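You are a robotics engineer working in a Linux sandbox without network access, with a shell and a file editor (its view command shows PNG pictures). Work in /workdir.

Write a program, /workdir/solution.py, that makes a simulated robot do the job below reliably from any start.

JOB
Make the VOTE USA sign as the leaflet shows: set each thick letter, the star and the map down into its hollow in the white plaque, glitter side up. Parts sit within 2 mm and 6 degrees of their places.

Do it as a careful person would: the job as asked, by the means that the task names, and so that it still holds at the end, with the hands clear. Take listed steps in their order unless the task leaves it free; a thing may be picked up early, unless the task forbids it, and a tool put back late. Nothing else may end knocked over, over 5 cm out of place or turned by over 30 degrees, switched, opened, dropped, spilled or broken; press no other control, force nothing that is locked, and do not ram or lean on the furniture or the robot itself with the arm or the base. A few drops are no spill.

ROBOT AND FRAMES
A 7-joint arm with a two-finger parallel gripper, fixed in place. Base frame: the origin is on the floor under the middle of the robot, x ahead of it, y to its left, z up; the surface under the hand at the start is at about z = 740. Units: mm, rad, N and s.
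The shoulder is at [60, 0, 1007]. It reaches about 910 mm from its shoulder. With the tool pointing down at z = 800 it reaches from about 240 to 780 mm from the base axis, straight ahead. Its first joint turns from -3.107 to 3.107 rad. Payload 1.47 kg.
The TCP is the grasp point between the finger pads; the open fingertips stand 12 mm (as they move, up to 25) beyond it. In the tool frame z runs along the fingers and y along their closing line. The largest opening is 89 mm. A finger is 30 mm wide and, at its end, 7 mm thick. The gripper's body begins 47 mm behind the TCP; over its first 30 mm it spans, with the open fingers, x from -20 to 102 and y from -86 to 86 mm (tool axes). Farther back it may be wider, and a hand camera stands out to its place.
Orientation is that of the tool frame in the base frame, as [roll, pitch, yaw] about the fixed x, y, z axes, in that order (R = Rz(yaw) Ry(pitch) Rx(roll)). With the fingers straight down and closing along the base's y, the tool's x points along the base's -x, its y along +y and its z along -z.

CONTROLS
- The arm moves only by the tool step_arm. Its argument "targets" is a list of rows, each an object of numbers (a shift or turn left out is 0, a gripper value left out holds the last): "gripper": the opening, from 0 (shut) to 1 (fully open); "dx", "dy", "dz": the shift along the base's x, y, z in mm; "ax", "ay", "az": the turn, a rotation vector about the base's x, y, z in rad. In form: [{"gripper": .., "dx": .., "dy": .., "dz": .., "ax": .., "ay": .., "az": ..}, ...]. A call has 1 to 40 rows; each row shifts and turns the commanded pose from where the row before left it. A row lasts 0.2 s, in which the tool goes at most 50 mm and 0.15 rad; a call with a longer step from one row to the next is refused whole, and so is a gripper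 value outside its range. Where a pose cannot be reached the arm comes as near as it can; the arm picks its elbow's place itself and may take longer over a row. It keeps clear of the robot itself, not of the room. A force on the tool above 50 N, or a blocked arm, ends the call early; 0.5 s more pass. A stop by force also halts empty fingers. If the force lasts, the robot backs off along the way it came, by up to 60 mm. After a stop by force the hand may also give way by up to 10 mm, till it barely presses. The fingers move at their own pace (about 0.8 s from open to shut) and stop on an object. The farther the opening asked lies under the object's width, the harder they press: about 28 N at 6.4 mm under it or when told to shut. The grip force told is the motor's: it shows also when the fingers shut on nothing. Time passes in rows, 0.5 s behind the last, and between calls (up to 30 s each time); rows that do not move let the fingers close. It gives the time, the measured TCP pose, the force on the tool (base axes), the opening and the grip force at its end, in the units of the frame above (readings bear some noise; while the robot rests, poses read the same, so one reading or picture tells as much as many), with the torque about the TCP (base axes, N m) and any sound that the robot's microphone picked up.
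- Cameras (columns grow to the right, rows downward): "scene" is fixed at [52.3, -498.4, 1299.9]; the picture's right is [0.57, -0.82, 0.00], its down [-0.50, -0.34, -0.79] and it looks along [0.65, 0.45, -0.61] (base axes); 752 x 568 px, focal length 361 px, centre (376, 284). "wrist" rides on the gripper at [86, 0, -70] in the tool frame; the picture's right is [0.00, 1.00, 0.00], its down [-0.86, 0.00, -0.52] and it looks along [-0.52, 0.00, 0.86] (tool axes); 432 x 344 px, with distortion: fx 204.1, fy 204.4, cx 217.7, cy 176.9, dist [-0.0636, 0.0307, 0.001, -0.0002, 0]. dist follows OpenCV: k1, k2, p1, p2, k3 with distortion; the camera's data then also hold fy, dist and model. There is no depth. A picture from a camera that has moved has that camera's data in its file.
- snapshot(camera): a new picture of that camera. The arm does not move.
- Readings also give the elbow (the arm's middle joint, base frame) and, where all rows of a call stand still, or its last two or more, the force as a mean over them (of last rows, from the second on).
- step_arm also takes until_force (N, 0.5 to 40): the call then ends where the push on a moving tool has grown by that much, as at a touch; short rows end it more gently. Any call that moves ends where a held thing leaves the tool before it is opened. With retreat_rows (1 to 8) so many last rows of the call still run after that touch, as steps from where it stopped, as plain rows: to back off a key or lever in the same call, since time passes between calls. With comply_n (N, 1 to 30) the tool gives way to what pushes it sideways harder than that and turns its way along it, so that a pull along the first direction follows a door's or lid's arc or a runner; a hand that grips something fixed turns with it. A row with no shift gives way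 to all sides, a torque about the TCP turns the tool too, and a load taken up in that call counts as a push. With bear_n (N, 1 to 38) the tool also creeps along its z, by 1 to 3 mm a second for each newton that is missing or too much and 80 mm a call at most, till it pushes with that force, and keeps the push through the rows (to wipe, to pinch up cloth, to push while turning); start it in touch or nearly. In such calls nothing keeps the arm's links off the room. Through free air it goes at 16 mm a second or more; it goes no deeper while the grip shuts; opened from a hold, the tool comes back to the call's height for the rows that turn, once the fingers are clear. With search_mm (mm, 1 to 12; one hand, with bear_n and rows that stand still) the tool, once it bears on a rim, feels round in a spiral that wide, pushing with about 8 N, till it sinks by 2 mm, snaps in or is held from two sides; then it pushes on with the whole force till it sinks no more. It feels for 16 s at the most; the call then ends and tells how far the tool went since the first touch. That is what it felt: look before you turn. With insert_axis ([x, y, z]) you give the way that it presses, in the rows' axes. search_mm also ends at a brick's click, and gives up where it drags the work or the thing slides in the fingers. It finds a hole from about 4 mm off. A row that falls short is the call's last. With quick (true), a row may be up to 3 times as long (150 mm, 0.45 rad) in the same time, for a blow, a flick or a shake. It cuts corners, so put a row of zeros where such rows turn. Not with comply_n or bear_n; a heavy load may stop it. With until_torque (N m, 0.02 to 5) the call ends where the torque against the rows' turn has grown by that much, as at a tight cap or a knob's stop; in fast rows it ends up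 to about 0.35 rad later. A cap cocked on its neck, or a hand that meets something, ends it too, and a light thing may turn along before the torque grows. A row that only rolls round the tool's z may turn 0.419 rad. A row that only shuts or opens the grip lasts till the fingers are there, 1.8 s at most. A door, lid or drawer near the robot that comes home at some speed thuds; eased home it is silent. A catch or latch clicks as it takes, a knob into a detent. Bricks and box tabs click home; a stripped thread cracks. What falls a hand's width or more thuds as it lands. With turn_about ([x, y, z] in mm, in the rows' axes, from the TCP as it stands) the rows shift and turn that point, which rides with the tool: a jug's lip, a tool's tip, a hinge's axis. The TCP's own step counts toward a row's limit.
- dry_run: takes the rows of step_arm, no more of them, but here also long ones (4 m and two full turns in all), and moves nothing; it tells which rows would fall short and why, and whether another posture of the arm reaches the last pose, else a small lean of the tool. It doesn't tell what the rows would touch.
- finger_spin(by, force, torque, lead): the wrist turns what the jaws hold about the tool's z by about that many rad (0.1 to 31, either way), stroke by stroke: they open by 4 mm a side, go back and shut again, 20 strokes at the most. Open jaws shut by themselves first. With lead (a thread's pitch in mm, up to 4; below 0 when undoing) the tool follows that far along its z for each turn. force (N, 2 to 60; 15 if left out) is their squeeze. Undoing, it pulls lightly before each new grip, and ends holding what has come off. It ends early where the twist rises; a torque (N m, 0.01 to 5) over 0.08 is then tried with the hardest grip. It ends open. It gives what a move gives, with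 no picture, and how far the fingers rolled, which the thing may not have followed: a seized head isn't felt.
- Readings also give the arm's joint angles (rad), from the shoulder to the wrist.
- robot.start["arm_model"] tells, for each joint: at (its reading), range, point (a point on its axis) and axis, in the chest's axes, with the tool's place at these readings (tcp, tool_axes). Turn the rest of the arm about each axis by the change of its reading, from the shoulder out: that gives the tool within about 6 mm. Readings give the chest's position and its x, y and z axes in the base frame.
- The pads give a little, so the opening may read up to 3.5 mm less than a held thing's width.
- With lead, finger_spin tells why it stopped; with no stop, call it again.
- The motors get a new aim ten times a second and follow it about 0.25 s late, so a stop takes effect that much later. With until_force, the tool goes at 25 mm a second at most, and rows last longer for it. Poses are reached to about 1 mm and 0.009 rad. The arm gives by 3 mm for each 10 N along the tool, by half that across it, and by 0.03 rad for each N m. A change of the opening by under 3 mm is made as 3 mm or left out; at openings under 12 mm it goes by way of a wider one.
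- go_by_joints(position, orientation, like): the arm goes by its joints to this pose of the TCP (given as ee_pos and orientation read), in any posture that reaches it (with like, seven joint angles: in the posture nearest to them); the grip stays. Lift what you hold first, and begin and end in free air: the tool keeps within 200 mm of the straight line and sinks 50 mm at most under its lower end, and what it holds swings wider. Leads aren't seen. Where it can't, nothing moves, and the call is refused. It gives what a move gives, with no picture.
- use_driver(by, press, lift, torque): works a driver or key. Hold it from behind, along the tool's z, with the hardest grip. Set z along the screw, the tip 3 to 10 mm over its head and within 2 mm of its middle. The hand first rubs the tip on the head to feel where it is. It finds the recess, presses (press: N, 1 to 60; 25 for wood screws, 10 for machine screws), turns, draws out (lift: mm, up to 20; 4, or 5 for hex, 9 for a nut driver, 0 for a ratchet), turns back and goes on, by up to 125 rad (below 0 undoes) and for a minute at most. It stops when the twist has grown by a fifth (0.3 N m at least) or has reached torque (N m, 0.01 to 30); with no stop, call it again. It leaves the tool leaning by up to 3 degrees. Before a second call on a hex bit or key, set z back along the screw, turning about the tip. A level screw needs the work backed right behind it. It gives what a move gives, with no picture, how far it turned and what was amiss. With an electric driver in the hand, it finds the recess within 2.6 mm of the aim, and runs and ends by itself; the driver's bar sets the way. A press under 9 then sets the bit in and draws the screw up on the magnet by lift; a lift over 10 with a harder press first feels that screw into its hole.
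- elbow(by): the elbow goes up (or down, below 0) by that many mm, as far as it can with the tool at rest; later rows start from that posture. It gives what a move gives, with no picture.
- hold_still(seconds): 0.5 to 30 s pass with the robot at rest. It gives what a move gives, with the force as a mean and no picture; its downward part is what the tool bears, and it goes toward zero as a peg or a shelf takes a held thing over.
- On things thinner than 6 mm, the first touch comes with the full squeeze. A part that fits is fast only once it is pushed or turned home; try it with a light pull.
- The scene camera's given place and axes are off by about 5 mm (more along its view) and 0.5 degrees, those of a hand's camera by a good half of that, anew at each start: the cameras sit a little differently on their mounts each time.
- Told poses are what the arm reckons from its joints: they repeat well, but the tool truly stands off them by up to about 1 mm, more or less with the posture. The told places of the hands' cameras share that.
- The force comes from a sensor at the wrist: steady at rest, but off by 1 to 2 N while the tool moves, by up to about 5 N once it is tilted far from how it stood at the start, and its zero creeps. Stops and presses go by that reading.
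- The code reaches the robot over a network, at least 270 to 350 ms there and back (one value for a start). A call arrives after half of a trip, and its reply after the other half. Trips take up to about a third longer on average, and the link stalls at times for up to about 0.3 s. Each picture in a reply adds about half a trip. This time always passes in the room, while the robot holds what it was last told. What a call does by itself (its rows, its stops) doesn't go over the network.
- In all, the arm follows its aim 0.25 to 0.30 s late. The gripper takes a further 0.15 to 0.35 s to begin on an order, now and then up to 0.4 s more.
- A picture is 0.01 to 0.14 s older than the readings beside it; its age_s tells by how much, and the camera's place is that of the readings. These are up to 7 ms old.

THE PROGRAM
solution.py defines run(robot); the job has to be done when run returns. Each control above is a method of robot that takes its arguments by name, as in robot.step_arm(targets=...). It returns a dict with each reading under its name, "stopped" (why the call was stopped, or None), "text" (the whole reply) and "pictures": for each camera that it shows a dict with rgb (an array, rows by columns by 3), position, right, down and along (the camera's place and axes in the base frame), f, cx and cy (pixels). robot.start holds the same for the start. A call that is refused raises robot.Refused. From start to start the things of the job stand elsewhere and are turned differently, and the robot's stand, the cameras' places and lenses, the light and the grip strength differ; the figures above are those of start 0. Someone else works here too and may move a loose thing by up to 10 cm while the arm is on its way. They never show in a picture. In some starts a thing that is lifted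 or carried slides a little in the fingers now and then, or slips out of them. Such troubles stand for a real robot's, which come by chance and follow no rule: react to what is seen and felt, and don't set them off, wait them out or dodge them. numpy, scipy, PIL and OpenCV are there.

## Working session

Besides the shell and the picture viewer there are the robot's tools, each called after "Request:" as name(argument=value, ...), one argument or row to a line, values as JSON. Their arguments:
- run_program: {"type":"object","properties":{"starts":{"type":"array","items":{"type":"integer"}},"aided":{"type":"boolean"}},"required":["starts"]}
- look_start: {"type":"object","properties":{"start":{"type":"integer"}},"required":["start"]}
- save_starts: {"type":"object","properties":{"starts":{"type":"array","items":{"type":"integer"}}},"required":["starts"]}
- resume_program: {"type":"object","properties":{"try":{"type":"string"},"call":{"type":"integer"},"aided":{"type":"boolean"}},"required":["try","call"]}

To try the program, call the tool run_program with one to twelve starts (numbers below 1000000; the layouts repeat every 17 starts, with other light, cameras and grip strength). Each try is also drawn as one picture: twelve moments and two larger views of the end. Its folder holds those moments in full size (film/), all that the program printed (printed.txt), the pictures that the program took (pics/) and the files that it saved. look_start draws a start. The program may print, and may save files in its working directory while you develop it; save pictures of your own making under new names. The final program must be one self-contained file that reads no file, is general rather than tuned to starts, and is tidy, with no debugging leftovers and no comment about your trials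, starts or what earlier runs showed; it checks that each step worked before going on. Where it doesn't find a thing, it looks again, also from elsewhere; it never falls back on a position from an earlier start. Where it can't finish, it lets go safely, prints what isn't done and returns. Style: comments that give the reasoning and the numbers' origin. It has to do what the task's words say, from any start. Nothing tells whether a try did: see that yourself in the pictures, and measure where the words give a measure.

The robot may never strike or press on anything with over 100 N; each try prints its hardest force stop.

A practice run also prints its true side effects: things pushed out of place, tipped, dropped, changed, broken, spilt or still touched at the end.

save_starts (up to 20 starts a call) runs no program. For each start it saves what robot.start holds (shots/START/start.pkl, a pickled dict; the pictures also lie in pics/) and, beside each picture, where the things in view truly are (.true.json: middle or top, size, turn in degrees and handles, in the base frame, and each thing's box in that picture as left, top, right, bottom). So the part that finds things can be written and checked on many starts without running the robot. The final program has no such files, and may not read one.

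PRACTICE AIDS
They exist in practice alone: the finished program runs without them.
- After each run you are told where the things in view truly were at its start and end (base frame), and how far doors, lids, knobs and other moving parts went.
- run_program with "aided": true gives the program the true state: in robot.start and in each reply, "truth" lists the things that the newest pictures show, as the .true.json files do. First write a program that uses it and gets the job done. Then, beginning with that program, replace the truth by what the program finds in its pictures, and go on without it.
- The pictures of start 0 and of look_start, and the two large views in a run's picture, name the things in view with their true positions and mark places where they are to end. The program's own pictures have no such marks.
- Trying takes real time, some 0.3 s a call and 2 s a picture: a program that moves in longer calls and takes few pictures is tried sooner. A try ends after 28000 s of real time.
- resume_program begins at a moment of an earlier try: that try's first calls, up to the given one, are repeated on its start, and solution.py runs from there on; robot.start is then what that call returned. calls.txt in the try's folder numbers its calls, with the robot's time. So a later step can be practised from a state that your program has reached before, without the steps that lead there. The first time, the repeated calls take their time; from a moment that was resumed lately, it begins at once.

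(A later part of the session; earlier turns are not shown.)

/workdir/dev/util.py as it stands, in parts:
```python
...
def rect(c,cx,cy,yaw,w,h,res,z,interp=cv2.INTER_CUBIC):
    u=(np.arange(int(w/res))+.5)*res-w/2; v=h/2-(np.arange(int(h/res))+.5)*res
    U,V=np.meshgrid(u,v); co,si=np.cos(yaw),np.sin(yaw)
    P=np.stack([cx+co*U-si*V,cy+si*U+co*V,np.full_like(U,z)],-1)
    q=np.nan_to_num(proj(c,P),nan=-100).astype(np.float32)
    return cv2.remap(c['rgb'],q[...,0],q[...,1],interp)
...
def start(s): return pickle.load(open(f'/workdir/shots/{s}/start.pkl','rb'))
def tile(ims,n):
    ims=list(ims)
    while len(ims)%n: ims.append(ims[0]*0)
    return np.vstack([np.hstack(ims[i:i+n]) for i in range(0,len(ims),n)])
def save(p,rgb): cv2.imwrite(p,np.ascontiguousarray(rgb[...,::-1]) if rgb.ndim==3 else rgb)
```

View /workdir/runs/003_start12/film.png

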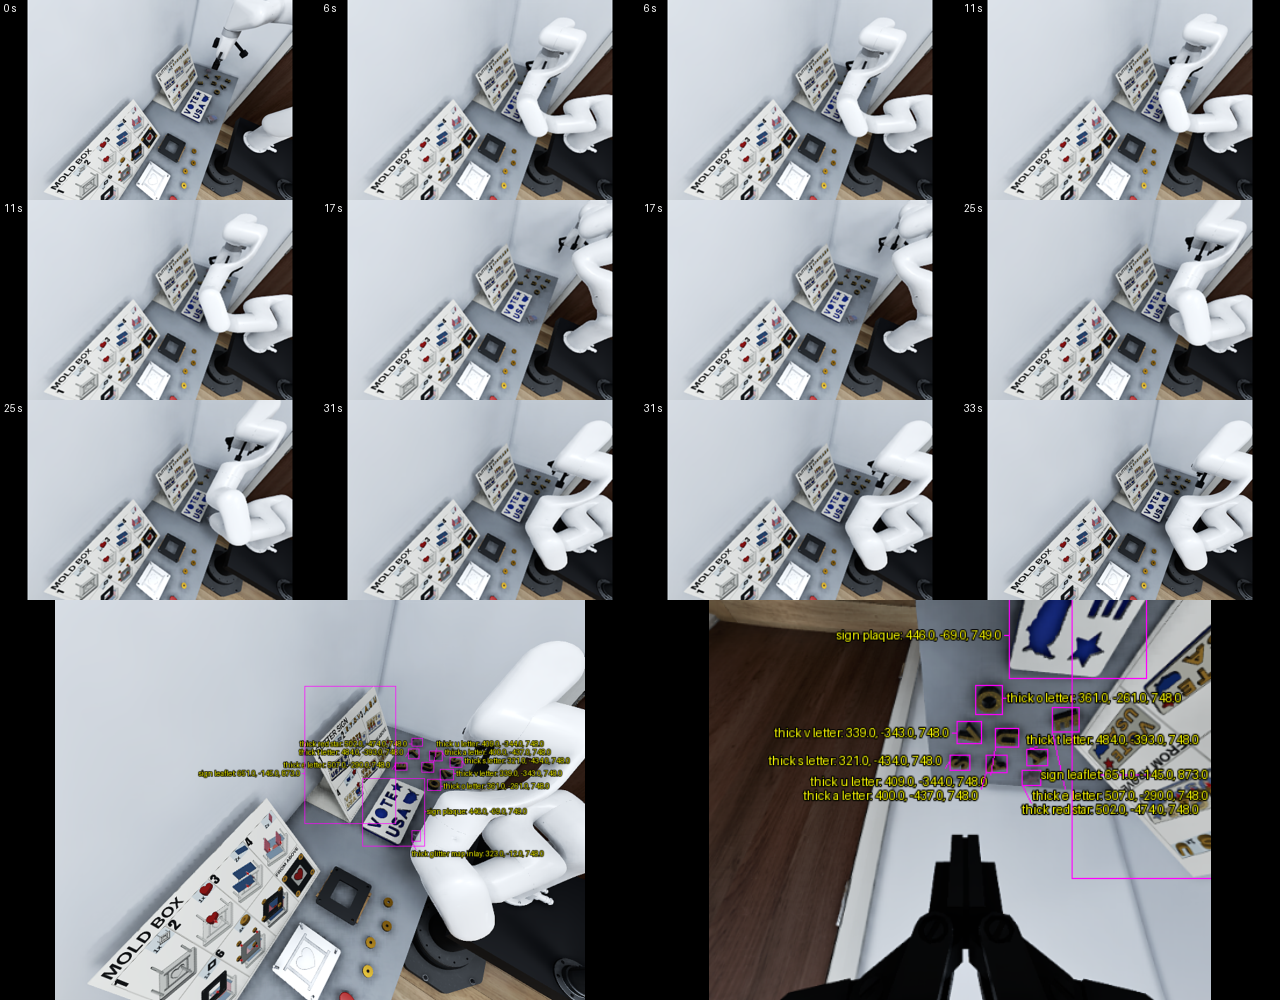

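```bash
cd /workdir; cat > dev/explib.py <<'E'
import numpy as np, pickle, time, os
from scipy.spatial.transform import Rotation as Rot
np.set_printoptions(suppress=True)
def down(yaw, tilt=0.0):
    R=Rot.from_euler('xyz',[np.pi,0,yaw]).as_matrix()
    return R@Rot.from_rotvec([0,tilt,0]).as_matrix()
class Arm:
    def __init__(s,robot):
        s.robot=robot; s.r=robot.start; s.log=[]
        s.p,s.R=s.meas(); s.tilt=0
        y=np.arctan2(s.R[1,0],s.R[0,0]); az=np.arctan2(s.p[1],s.p[0]-60)
        s.yaw=y+2*np.pi*np.round((az-s.r['joint angles'][6]-y)/(2*np.pi))
    def meas(s): return np.array(s.r['ee_pos']), Rot.from_euler('xyz',s.r['orientation']).as_matrix()
    def rows(s,p,yaw,tilt=0,step=45,astep=.14,g=None):
        d=np.array(p)-s.p
        n=int(max(1,np.ceil(np.linalg.norm(d)/step),np.ceil(np.hypot(yaw-s.yaw,tilt-s.tilt)/astep)))
        out=[]
        for i in range(1,n+1):
            R=down(s.yaw+(yaw-s.yaw)*i/n,s.tilt+(tilt-s.tilt)*i/n)
            w=Rot.from_matrix(R@s.R.T).as_rotvec(); s.R=R
            row=dict(dx=d[0]/n,dy=d[1]/n,dz=d[2]/n,ax=w[0],ay=w[1],az=w[2])
            if g is not None: row['gripper']=g
            out.append(row)
        s.p=np.array(p,float); s.yaw=yaw; s.tilt=tilt
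        return out
    def show(s,tag):
        p,R=s.meas()
        print(tag,'t',s.r['time'],'p',p,'err',(p-s.p).round(1),Rot.from_matrix(R@s.R.T).as_rotvec().round(4),'j',s.r['joint angles'],'F',s.r['force'],'open',s.r['opening'],s.r['gripper_force'],s.r['stopped'],[l for l in s.r['text'].split('\n') if l.split(':')[0] not in ('time','ee_pos','orientation','force','moment','opening','gripper_force','joint angles','elbow','chest position','chest axes')])
    def go(s,rows,tag='',**k):
        while rows:
            s.r=s.robot.step_arm(targets=rows[:40],**k); rows=rows[40:]
        s.show(tag)
        return s.r
    def move(s,p,yaw,tilt=0,tag='',g=None,step=45,**k): return s.go(s.rows(p,yaw,tilt,g=g,step=step)+[{}],tag,**k)
    def elbow(s):
        s.r=s.robot.elbow(by=300); s.show('elbow')
    def snap(s,tag,cam='wrist'):
        r=s.robot.snapshot(camera=cam)
        s.log.append(dict(tag=tag,r={k:v for k,v in s.r.items() if k not in('pictures','truth')},pic=r['pictures'][cam],truth=r.get('truth')))
        return s.log[-1]
    def dump(s): pickle.dump(s.log,open('log.pkl','wb'))
E
cat > dev/e1.py <<'E'
def run(robot):
    a=Arm(robot)
    T={t['name']:t for t in robot.start['truth']}
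    a.move([400,-100,1000],-np.pi*.5,tag='m1'); a.elbow()
    yaw=-np.pi/2
    R=down(yaw,0.543)
    cam=R@np.array([86,0,-70.])
    for x,y,h in [(446,-69,220),(446,-20,150),(446,-70,150),(446,-120,150),(420,-150,150),(350,-300,150),(350,-380,150),(420,-330,150),(470,-300,160),(420,-400,150),(470,-410,150),(323,-12,150)]:
        a.move(np.array([x,y,757+h])-cam,yaw,.543,'top'); a.snap('top')
    a.move([323,0,860],yaw,0,'map');a.snap('map')
    a.move([323,-12,800],yaw,0,'map');a.snap('map')
    a.move([323,-12,800],yaw,0,'map',g=.5);a.snap('map'); a.snap('sc','scene')
    a.move([323,-12,800],yaw,0,'map',g=.0);a.snap('map')
    a.move([400,-12,850],np.pi/2,0,'map',g=1);a.snap('map'); a.snap('sc','scene')
    a.move([480,-400,850],np.pi/2,0,'star');a.snap('star')
    a.move([502,-450,800],np.pi/2,0,'star');a.snap('star'); a.snap('sc','scene')
    a.dump()
E
cat dev/explib.py dev/e1.py > solution.py
```

```text
(no output)
```

Request:
run_program(
  starts=[12],
  aided=true,
)

```text
start 12: the program ran to its end; ended at 55 s after 43 calls; force stops 0; side effects: none; picture: runs/004_start12/film.png
truly, at the start (base frame, mm): sign plaque middle [446.0, -69.0, 749.0], turned -90.0 degrees; thick v letter middle [339.0, -343.0, 748.0], turned 59.0 degrees; thick o letter middle [361.0, -261.0, 748.0], turned -165.0 degrees; thick t letter middle [484.0, -393.0, 748.0], turned -119.0 degrees; thick e letter middle [507.0, -290.0, 748.0], turned -60.0 degrees; thick u letter middle [409.0, -344.0, 748.0], turned -88.0 degrees; thick s letter middle [321.0, -434.0, 748.0], turned 74.0 degrees; thick a letter middle [400.0, -437.0, 748.0], turned 139.0 degrees; thick red star middle [502.0, -474.0, 748.0], turned 33.0 degrees; thick glitter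 map inlay middle [323.0, -12.0, 748.0], turned 57.0 degrees; sign leaflet middle [651.0, -145.0, 873.0], turned -90.0 degrees
truly, at the end (base frame, mm): sign plaque middle [446.0, -69.0, 749.0], turned -90.0 degrees; thick v letter middle [339.0, -343.0, 748.0], turned 59.0 degrees; thick o letter middle [361.0, -261.0, 748.0], turned -165.0 degrees; thick t letter middle [484.0, -393.0, 748.0], turned -119.0 degrees; thick e letter middle [507.0, -290.0, 748.0], turned -60.0 degrees; thick u letter middle [460.0, -315.0, 748.0], turned -87.0 degrees; thick s letter middle [321.0, -434.0, 748.0], turned 74.0 degrees; thick a letter middle [400.0, -437.0, 748.0], turned 139.0 degrees; thick red star middle [502.0, -474.0, 748.0], turned 33.0 degrees; thick glitter map inlay middle [323.0, -12.0, 748.0], turned 57.0 degrees; sign leaflet middle [651.0, -145.0, 873.0], turned -90.0 degrees
 ["joints allow a turn about the tool's z of: [1.047, -5.061]"]
top t 25.8 p [ 419.5 -361.9  803.4] err [-0.5  0.6  0.8] [-0.      0.0014  0.003 ] j [-0.955, 0.297, 0.241, 2.276, -1.216, 0.494, 1.911] F [-0.3, 0.2, -0.3] open 88.9 0.0 None ["joints allow a turn about the tool's z of: [1.047, -4.887]"]
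top t 27.9 p [ 470.2 -371.8  802.9] err [0.2 0.7 0.3] [-0.      0.0014  0.003 ] j [-0.942, 0.421, 0.309, 2.103, -1.164, 0.592, 1.876] F [-0.3, -0.2, -0.1] open 88.9 0.1 None ["joints allow a turn about the tool's z of: [1.222, -4.887]"]
top t 31.6 p [322.   26.5 803.2] err [-1.   1.   0.6] [-0.002   0.0003  0.0036] j [-0.333, -0.25, 0.799, 2.81, -0.445, 0.796, 2.358] F [-0.1, 0.1, 0.1] open 88.9 0.0 None ["joints allow a turn about the tool's z of: [1.047, -5.585]"]
map t 34.1 p [323.3   0.6 860.8] err [0.3 0.6 0.8] [ 0.002  -0.0056  0.0018] j [-0.115, -0.597, 0.129, 2.897, 0.101, 0.834, 1.494] F [-0.1, 0.1, -0.1] open 88.9 0.1 None ["joints allow a turn about the tool's z of: [1.571, -5.411]"]
map t 36.1 p [321.8 -11.2 800.4] err [-1.2  0.8  0.4] [ 0.002  -0.0004  0.0018] j [-0.147, -0.379, 0.126, 2.967, 0.091, 0.552, 1.463] F [-0.4, -0.1, 0.0] open 88.9 0.0 None ["joints allow a turn about the tool's z of: [2.094, -5.411]"]
map t 38.8 p [322.  -11.2 800.5] err [-1.   0.8  0.5] [ 0.002  -0.0016  0.0018] j [-0.145, -0.38, 0.126, 2.969, 0.091, 0.552, 1.463] F [-0.1, 0.0, -0.1] open 44.1 0.2 None ['mean force: [-0.16, -0.1, -0.01]', "joints allow a turn about the tool's z of: [2.094, -5.411]"]
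map t 41.8 p [322.  -11.2 800.5] err [-1.   0.8  0.5] [ 0.002  -0.0016  0.0018] j [-0.145, -0.38, 0.126, 2.969, 0.091, 0.552, 1.463] F [-0.3, -0.2, 0.1] open 0.0 21.2 None ['mean force: [-0.12, -0.1, -0.01]', "joints allow a turn about the tool's z of: [2.094, -5.411]"]
map t 48.0 p [399.  -11.9 851.2] err [-1.   0.1  1.2] [ 0.     -0.0036  0.0002] j [0.351, -0.269, -0.396, 2.669, -0.157, 0.724, -1.487] F [-0.5, 0.2, -0.3] open 88.9 0.0 None ["joints allow a turn about the tool's z of: [4.712, -2.269]"]
star t 52.1 p [ 478.2 -399.5  851.1] err [-1.8  0.5  1.1] [ 0.002  -0.0036  0.0002] j [-0.225, 0.578, -0.646, 1.723, 0.41, 0.979, -2.595] F [-0.2, -0.1, 0.2] open 88.9 0.1 None ["joints allow a turn about the tool's z of: [5.934, -0.524]"]
star t 54.1 p [ 500.6 -449.5  800.8] err [-1.4  0.5  0.8] [ 0.002  -0.0036 -0.0018] j [-0.382, 0.81, -0.56, 1.477, 0.48, 0.993, -2.637] F [0.1, -0.2, 0.0] open 88.9 0.1 None ["joints allow a turn about the tool's z of: [5.934, -1.047]"]
```

```bash
cd /workdir/dev; head -14 ../runs/004_start12/printed.txt | cut -c1-220; python3 -c "
from util import *
L=pickle.load(open('../runs/004_start12/log.pkl','rb'))
W=[cv2.resize(l['pic']['rgb'],None,fx=1.5,fy=1.5,interpolation=cv2.INTER_CUBIC) for l in L if l['tag']!='sc']
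save('a.png',tile(W[:9],3)); save('b.png',tile(W[9:],3))
save('c.png',tile([l['pic']['rgb'] for l in L if l['tag']=='sc'],3))
"
```

```text
m1 t 3.4 p [ 400.2  -99.3 1000.2] err [0.2 0.7 0.2] [ 0.003  -0.0016  0.0018] j [-0.466, -0.419, 0.155, 2.347, 0.072, 1.208, 1.22] F [0.1, 0.1, 0.0] open 88.9 0.0 None ["joints allow a turn about the tool's z of: [2.967,
elbow t 4.6 p [ 400.3  -99.4 1000.2] err [0.3 0.6 0.2] [ 0.003  -0.0016 -0.0002] j [-0.468, -0.419, 0.155, 2.347, 0.072, 1.208, 1.22] F [0.1, 0.2, 0.4] open 88.9 0.1 None ['out of reach, approached as far as the arm can:
top t 6.5 p [446.  -30.7 873. ] err [0.  0.8 0.4] [-0.      0.0014  0.003 ] j [-0.524, -0.07, 0.698, 2.44, -0.616, 0.955, 2.152] F [0.3, 0.3, -0.2] open 88.9 0.0 None ["joints allow a turn about the tool's z of: [0.873, 
top t 8.6 p [445.7  18.3 803.6] err [-0.3  0.8  1. ] [-0.      0.0014  0.003 ] j [-0.431, 0.209, 0.728, 2.396, -0.833, 0.967, 2.485] F [0.0, -0.1, 0.0] open 88.9 0.0 None ["joints allow a turn about the tool's z of: [0.5
top t 10.6 p [445.8 -32.4 802.9] err [-0.2  0.1  0.3] [-0.      0.0014  0.003 ] j [-0.504, 0.159, 0.66, 2.45, -0.873, 0.881, 2.402] F [-0.2, 0.1, 0.1] open 88.9 0.1 None ["joints allow a turn about the tool's z of: [0.52
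top t 12.6 p [445.9 -82.  802.7] err [-0.1  0.5  0.1] [-0.      0.0014  0.003 ] j [-0.571, 0.134, 0.585, 2.477, -0.929, 0.806, 2.327] F [-0.2, 0.1, 0.1] open 88.9 0.1 None ["joints allow a turn about the tool's z of: [0.
top t 14.5 p [ 419.7 -111.8  802.9] err [-0.3  0.7  0.3] [-0.      0.0014  0.003 ] j [-0.623, 0.047, 0.538, 2.576, -0.949, 0.719, 2.276] F [0.2, 0.1, 0.2] open 88.9 0.0 None ["joints allow a turn about the tool's z of: [
top t 17.1 p [ 349.7 -261.6  802.7] err [-0.3  0.9  0.1] [-0.      0.0014  0.003 ] j [-0.876, -0.007, 0.236, 2.662, -1.271, 0.447, 2.093] F [-0.2, 0.3, 0.1] open 88.9 0.2 None ["joints allow a turn about the tool's z of:
top t 19.3 p [ 349.7 -342.6  803.2] err [-0.3 -0.1  0.6] [-0.      0.0014  0.003 ] j [-0.958, 0.133, 0.129, 2.498, -1.34, 0.382, 1.977] F [-0.1, 0.2, -0.1] open 88.9 0.0 None ["joints allow a turn about the tool's z of: 
top t 21.5 p [ 419.8 -292.   803.3] err [-0.2  0.5  0.7] [-0.      0.0014  0.003 ] j [-0.913, 0.199, 0.339, 2.407, -1.206, 0.548, 2.039] F [-0.2, 0.2, 0.0] open 88.9 0.1 None ["joints allow a turn about the tool's z of: 
top t 23.6 p [ 470.4 -261.6  813. ] err [0.4 0.9 0.4] [-0.      0.0014  0.003 ] j [-0.82, 0.258, 0.394, 2.295, -1.1, 0.665, 2.035] F [-0.5, -0.1, 0.0] open 88.9 0.0 None ["joints allow a turn about the tool's z of: [1.04
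top t 25.8 p [ 419.5 -361.9  803.4] err [-0.5  0.6  0.8] [-0.      0.0014  0.003 ] j [-0.955, 0.297, 0.241, 2.276, -1.216, 0.494, 1.911] F [-0.3, 0.2, -0.3] open 88.9 0.0 None ["joints allow a turn about the tool's z of:
top t 27.9 p [ 470.2 -371.8  802.9] err [0.2 0.7 0.3] [-0.      0.0014  0.003 ] j [-0.942, 0.421, 0.309, 2.103, -1.164, 0.592, 1.876] F [-0.3, -0.2, -0.1] open 88.9 0.1 None ["joints allow a turn about the tool's z of: [
top t 31.6 p [322.   26.5 803.2] err [-1.   1.   0.6] [-0.002   0.0003  0.0036] j [-0.333, -0.25, 0.799, 2.81, -0.445, 0.796, 2.358] F [-0.1, 0.1, 0.1] open 88.9 0.0 None ["joints allow a turn about the tool's z of: [1.0
```

View /workdir/dev/a.png

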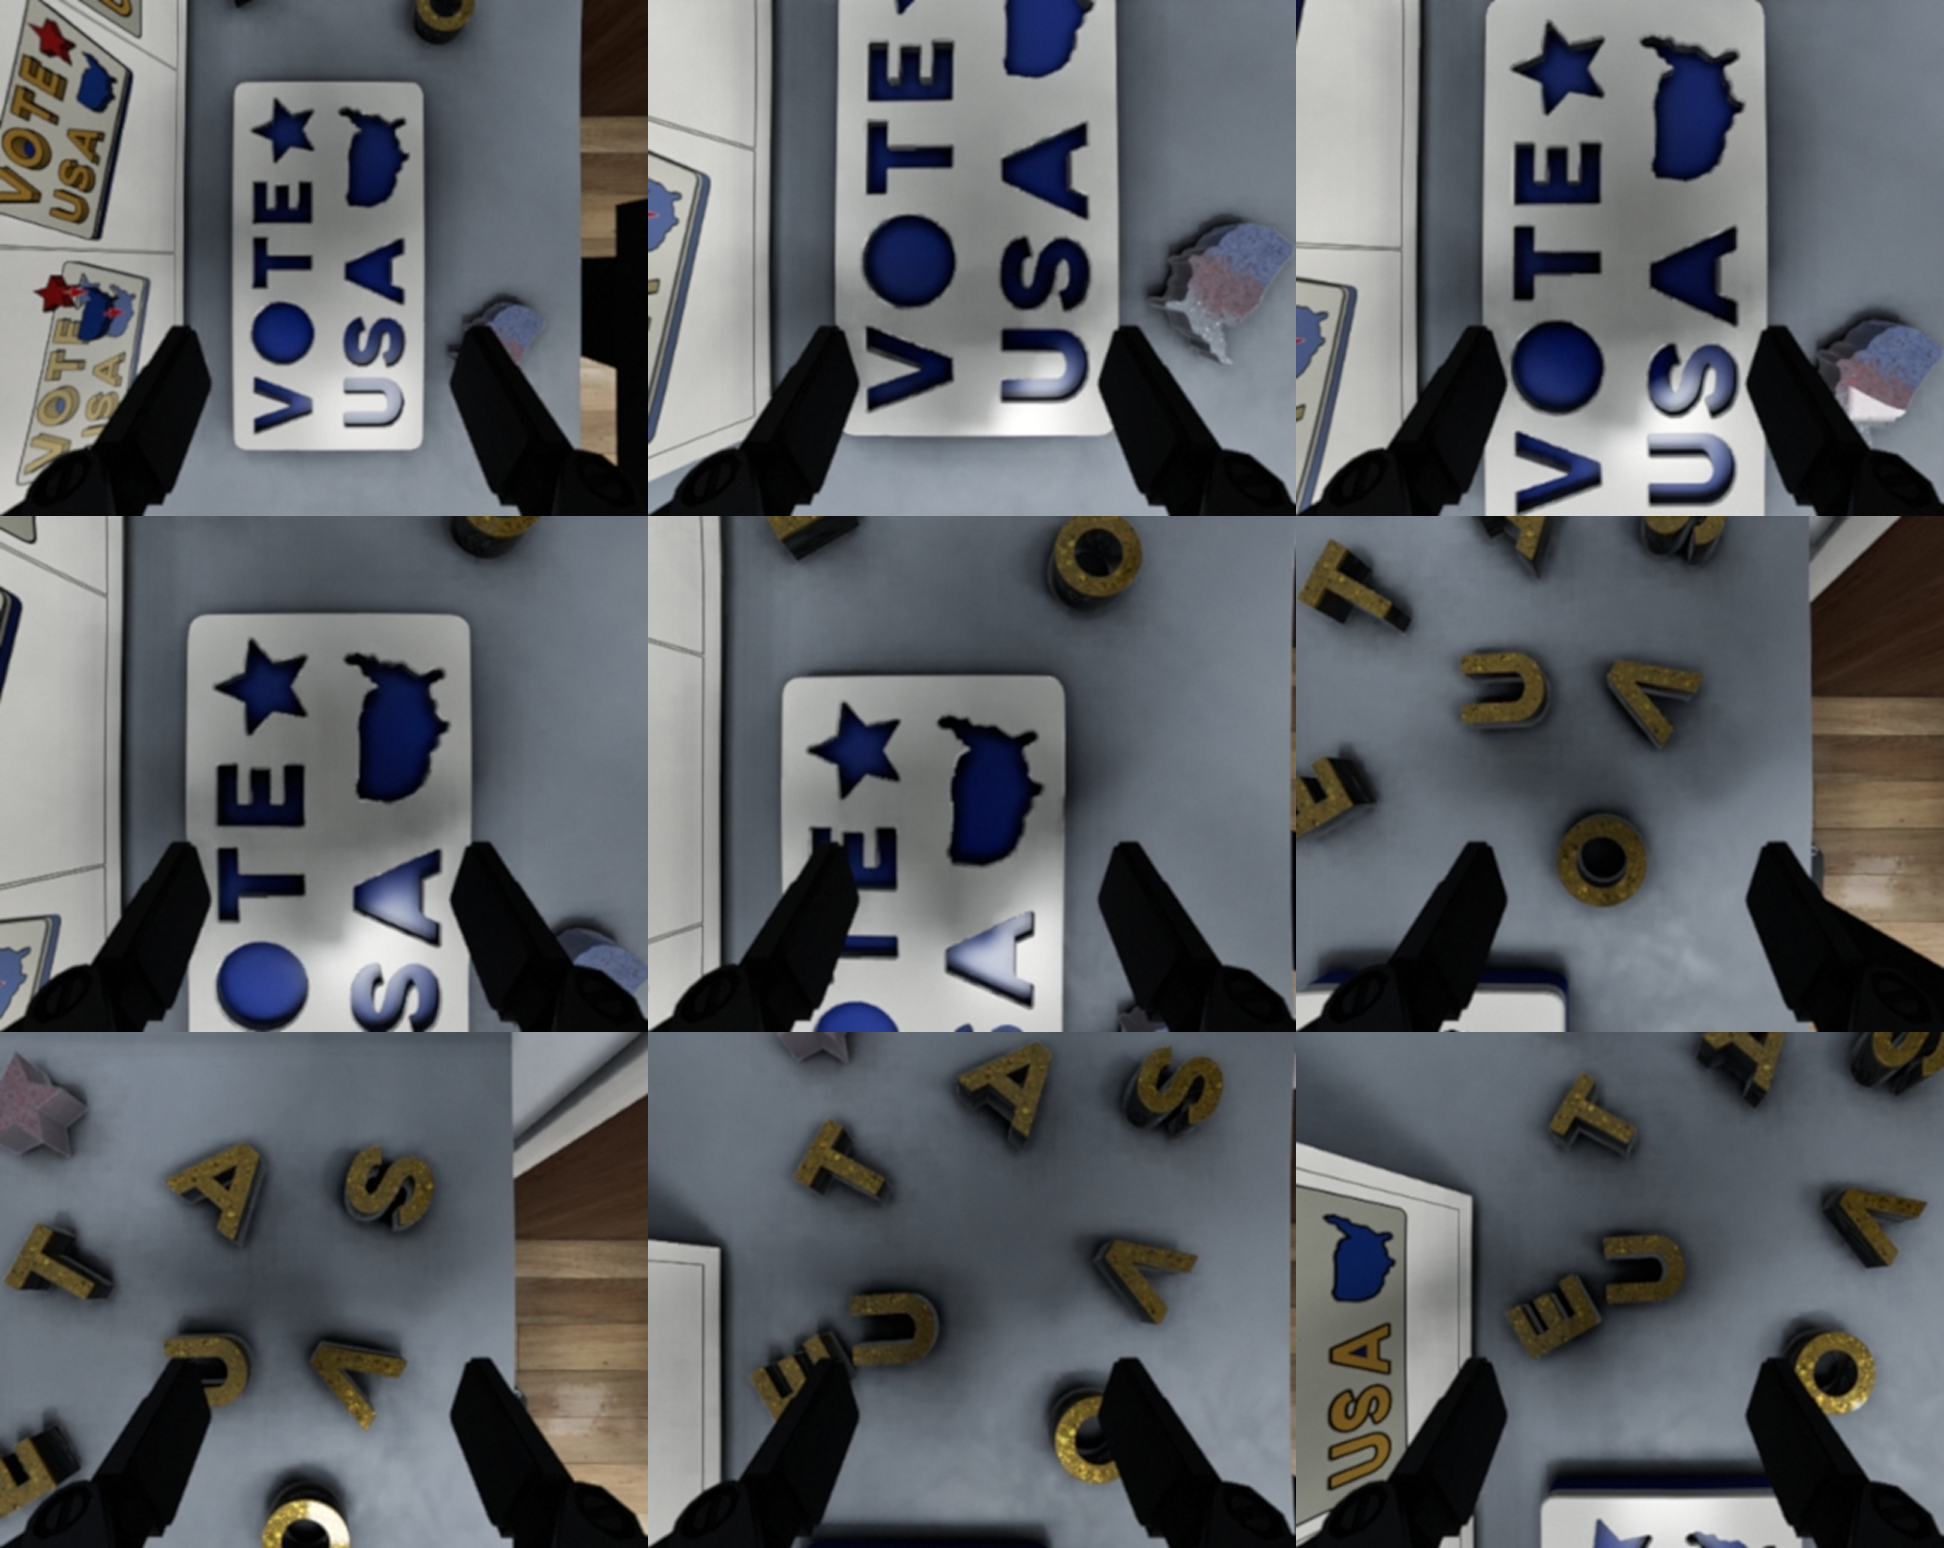

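View /workdir/dev/b.png

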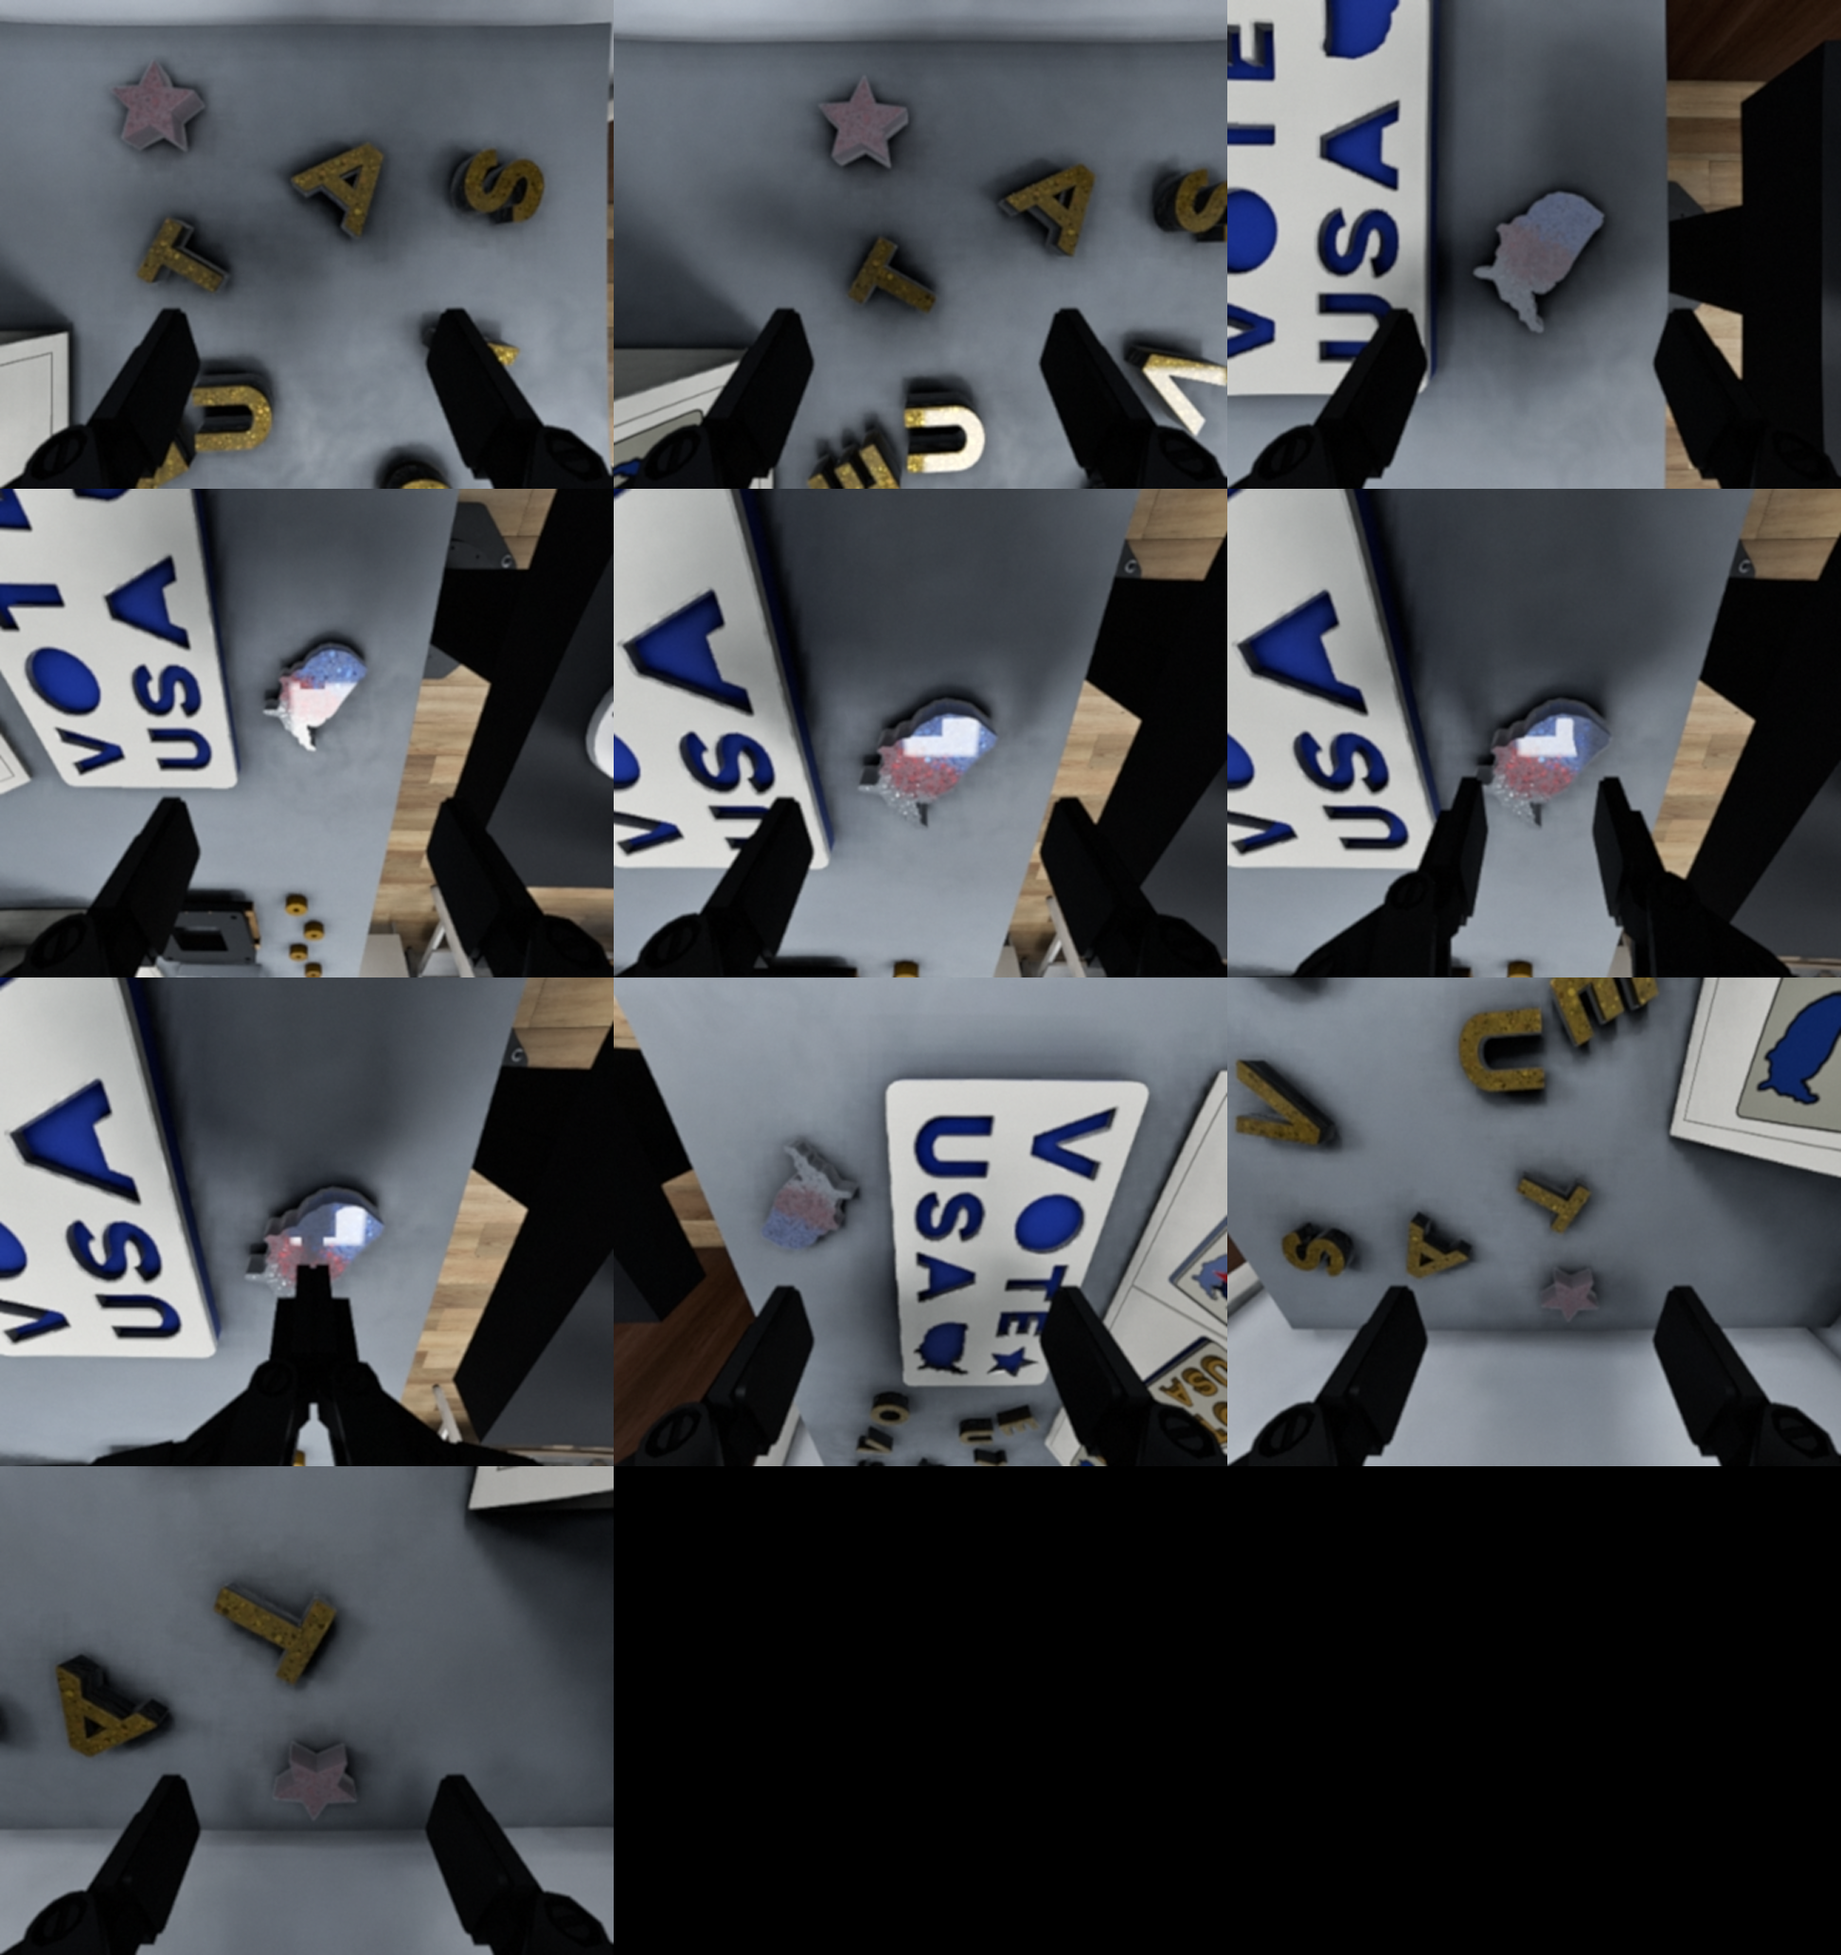

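View /workdir/dev/c.png

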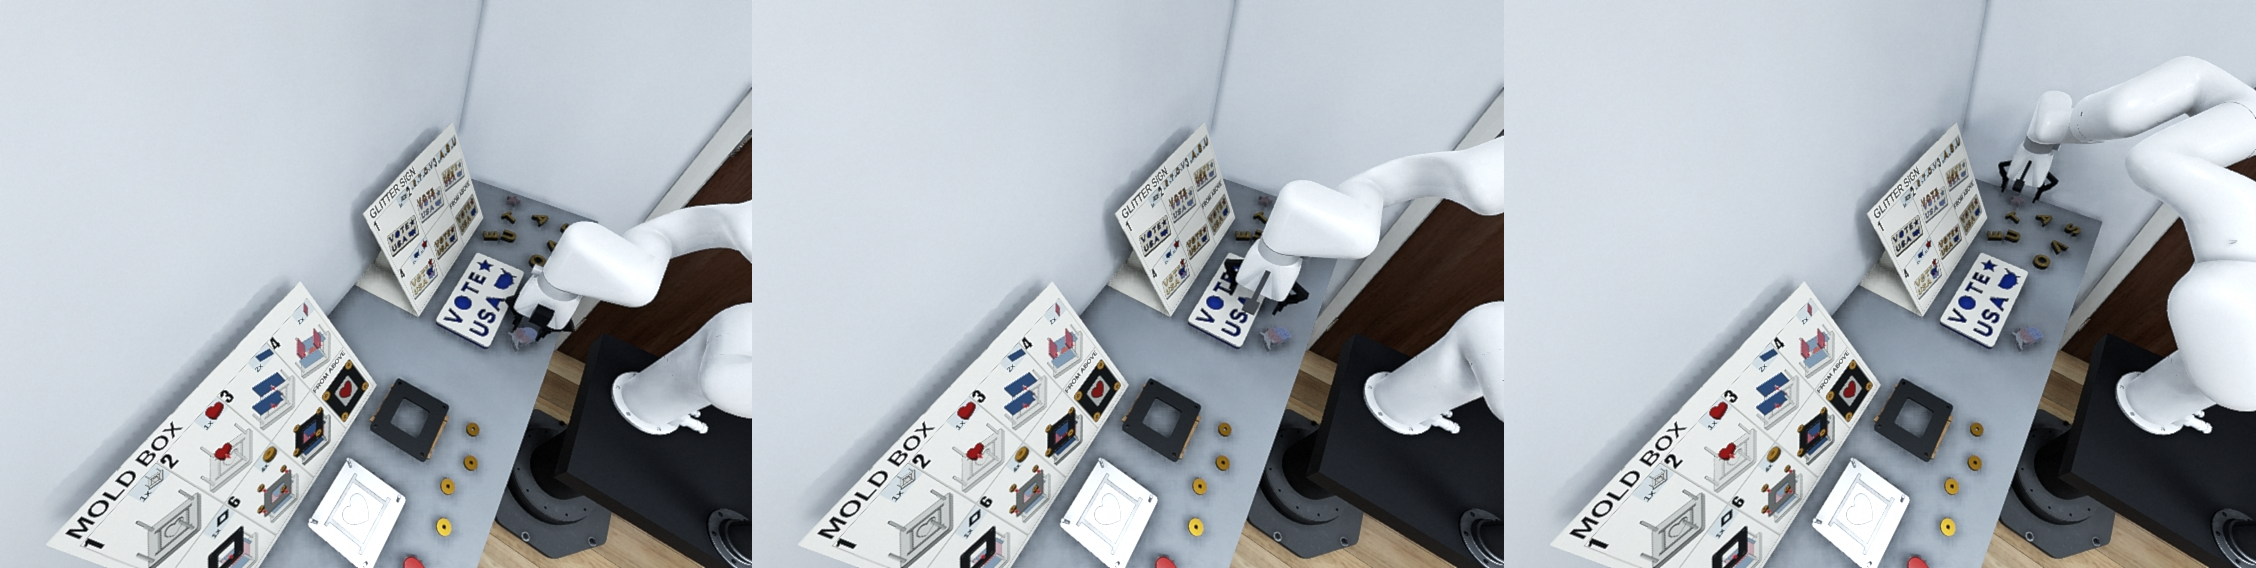

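```bash
cd /workdir/dev; python3 -c "
from util import *
L=pickle.load(open('../runs/004_start12/log.pkl','rb'))
ims=[rect(L[i]['pic'],446,-69,-np.pi/2,280,150,.2,758) for i in (2,3,17)]
save('a.png',tile(ims[:2]+ims[2:],1))
"
```

```text
(no output)
```

View /workdir/dev/a.png

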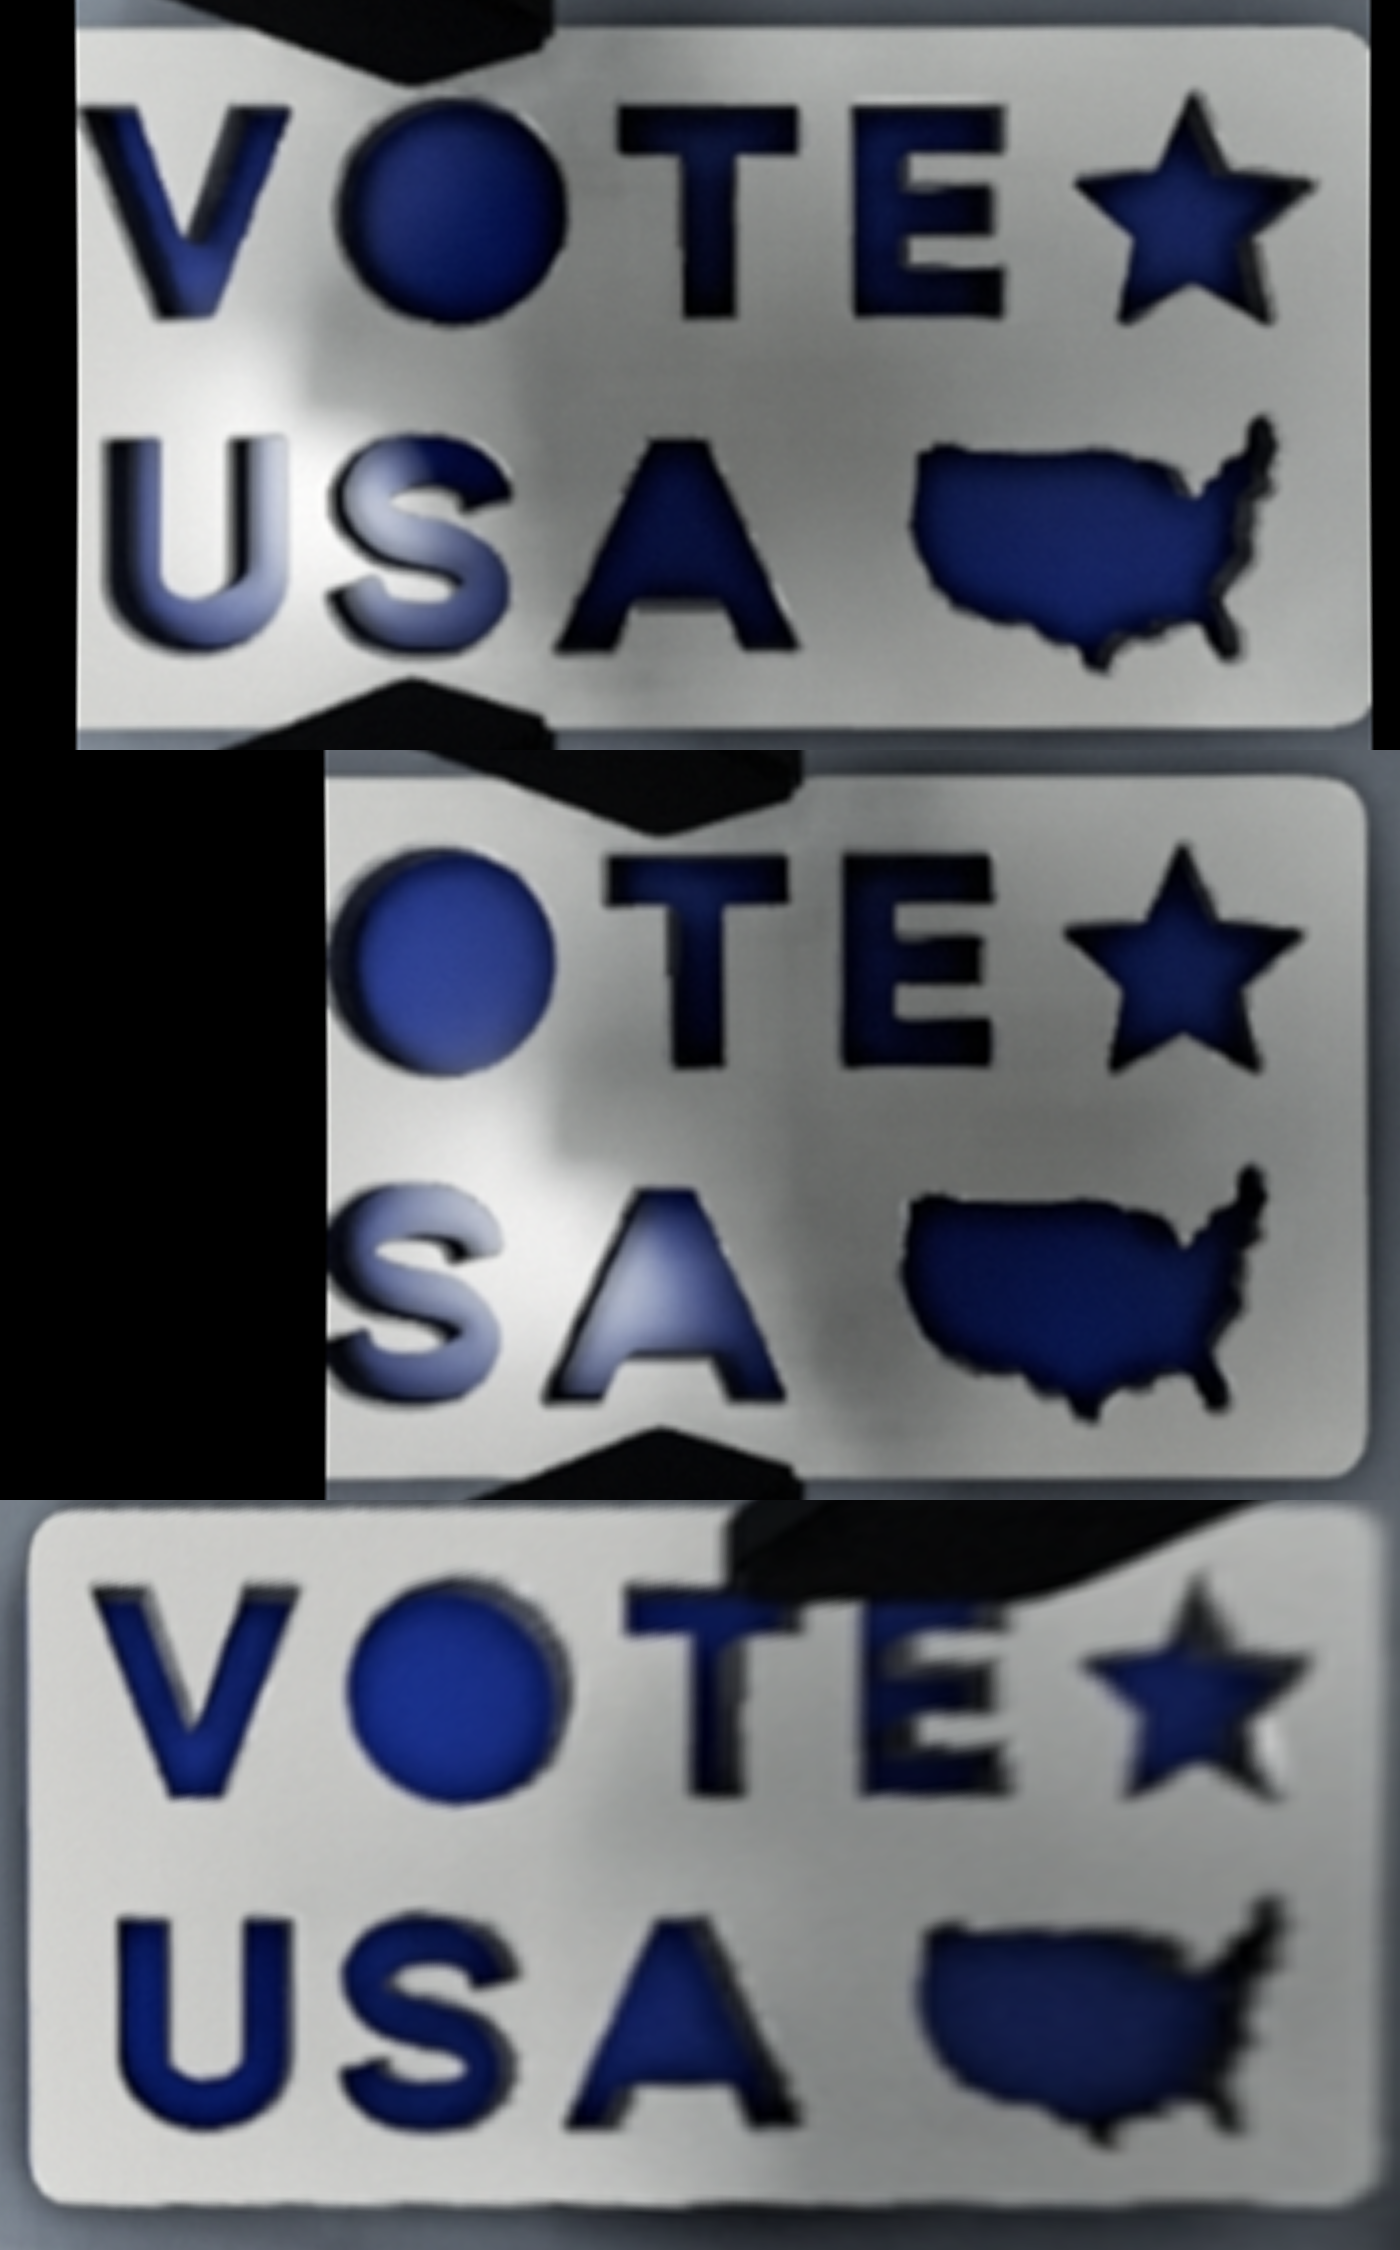

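```bash
cd /workdir; cat > dev/e2.py <<'E'
def run(robot):
    a=Arm(robot)
    T={t['name']:t for t in robot.start['truth']}
    def snap(tag):
        l=a.snap(tag)
        for t in l['truth']: T[t['name']]=t
    a.move([400,-100,1000],-np.pi*.5,tag='m1'); snap('far')
    def top(x,y,h,yaw,tag):
        cam=down(yaw,0.543)@np.array([86,0,-70.])
        a.move(np.array([x,y,757+h])-cam,yaw,.543,tag); snap(tag)
    yaw=-np.pi/2
    top(446,-69,240,yaw,'plaque')
    for x in (415,470):
        for y in (30,-20,-70,-120,-170)[::1 if x<440 else -1]: top(x,y,142,yaw,'plaque')
    for n in ['thick glitter map inlay','thick o letter','thick v letter','thick s letter','thick a letter','thick u letter','thick red star','thick t letter','thick e letter']:
        for dx,dy in ((0,12),(-8,0),(6,-8)):
            c=T[n]['centre']; top(min(c[0]+dx,495),max(c[1]+dy,-465),142,yaw,n)
    for z in (820,900):
        for yaw in ((-2.4,-1.57,-.8,0.8,1.57,2.4)[::1 if z<850 else -1]):
            a.move([400,-69,z],yaw,0,'pl'); snap('plaque')
    yaw=np.pi/2
    for y in (20,-69,-150): top(440,y,160,yaw,'plaque')
    a.move([380,130,800],yaw,0,'t',g=0); a.go([{}]*4); snap('shut')
    a.move([380,130,772],yaw,0,'t')
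    a.move([380,130,758],yaw,0,'touch table',step=1,until_force=3)
    a.r=robot.hold_still(seconds=1); a.show('hold')
    a.p=a.meas()[0]
    a.move([380,130,800],yaw,0,'t')
    a.move([446,-69,800],yaw,0,'t')
    a.move([446,-69,790],yaw,0,'t')
    a.move([446,-69,776],yaw,0,'touch plaque',step=1,until_force=3)
    a.r=robot.hold_still(seconds=1); a.show('hold')
    a.p=a.meas()[0]
    a.move([446,-69,800],yaw,0,'t')
    a.move([476,-20,790],yaw,0,'t')
    a.move([476,-20,766],yaw,0,'touch hollow',step=1,until_force=3)
    a.r=robot.hold_still(seconds=1); a.show('hold')
    a.p=a.meas()[0]
    a.move([476,-20,800],yaw,0,'t')
    a.dump()
E
cat dev/explib.py dev/e2.py > solution.py
```

```text
(no output)
```

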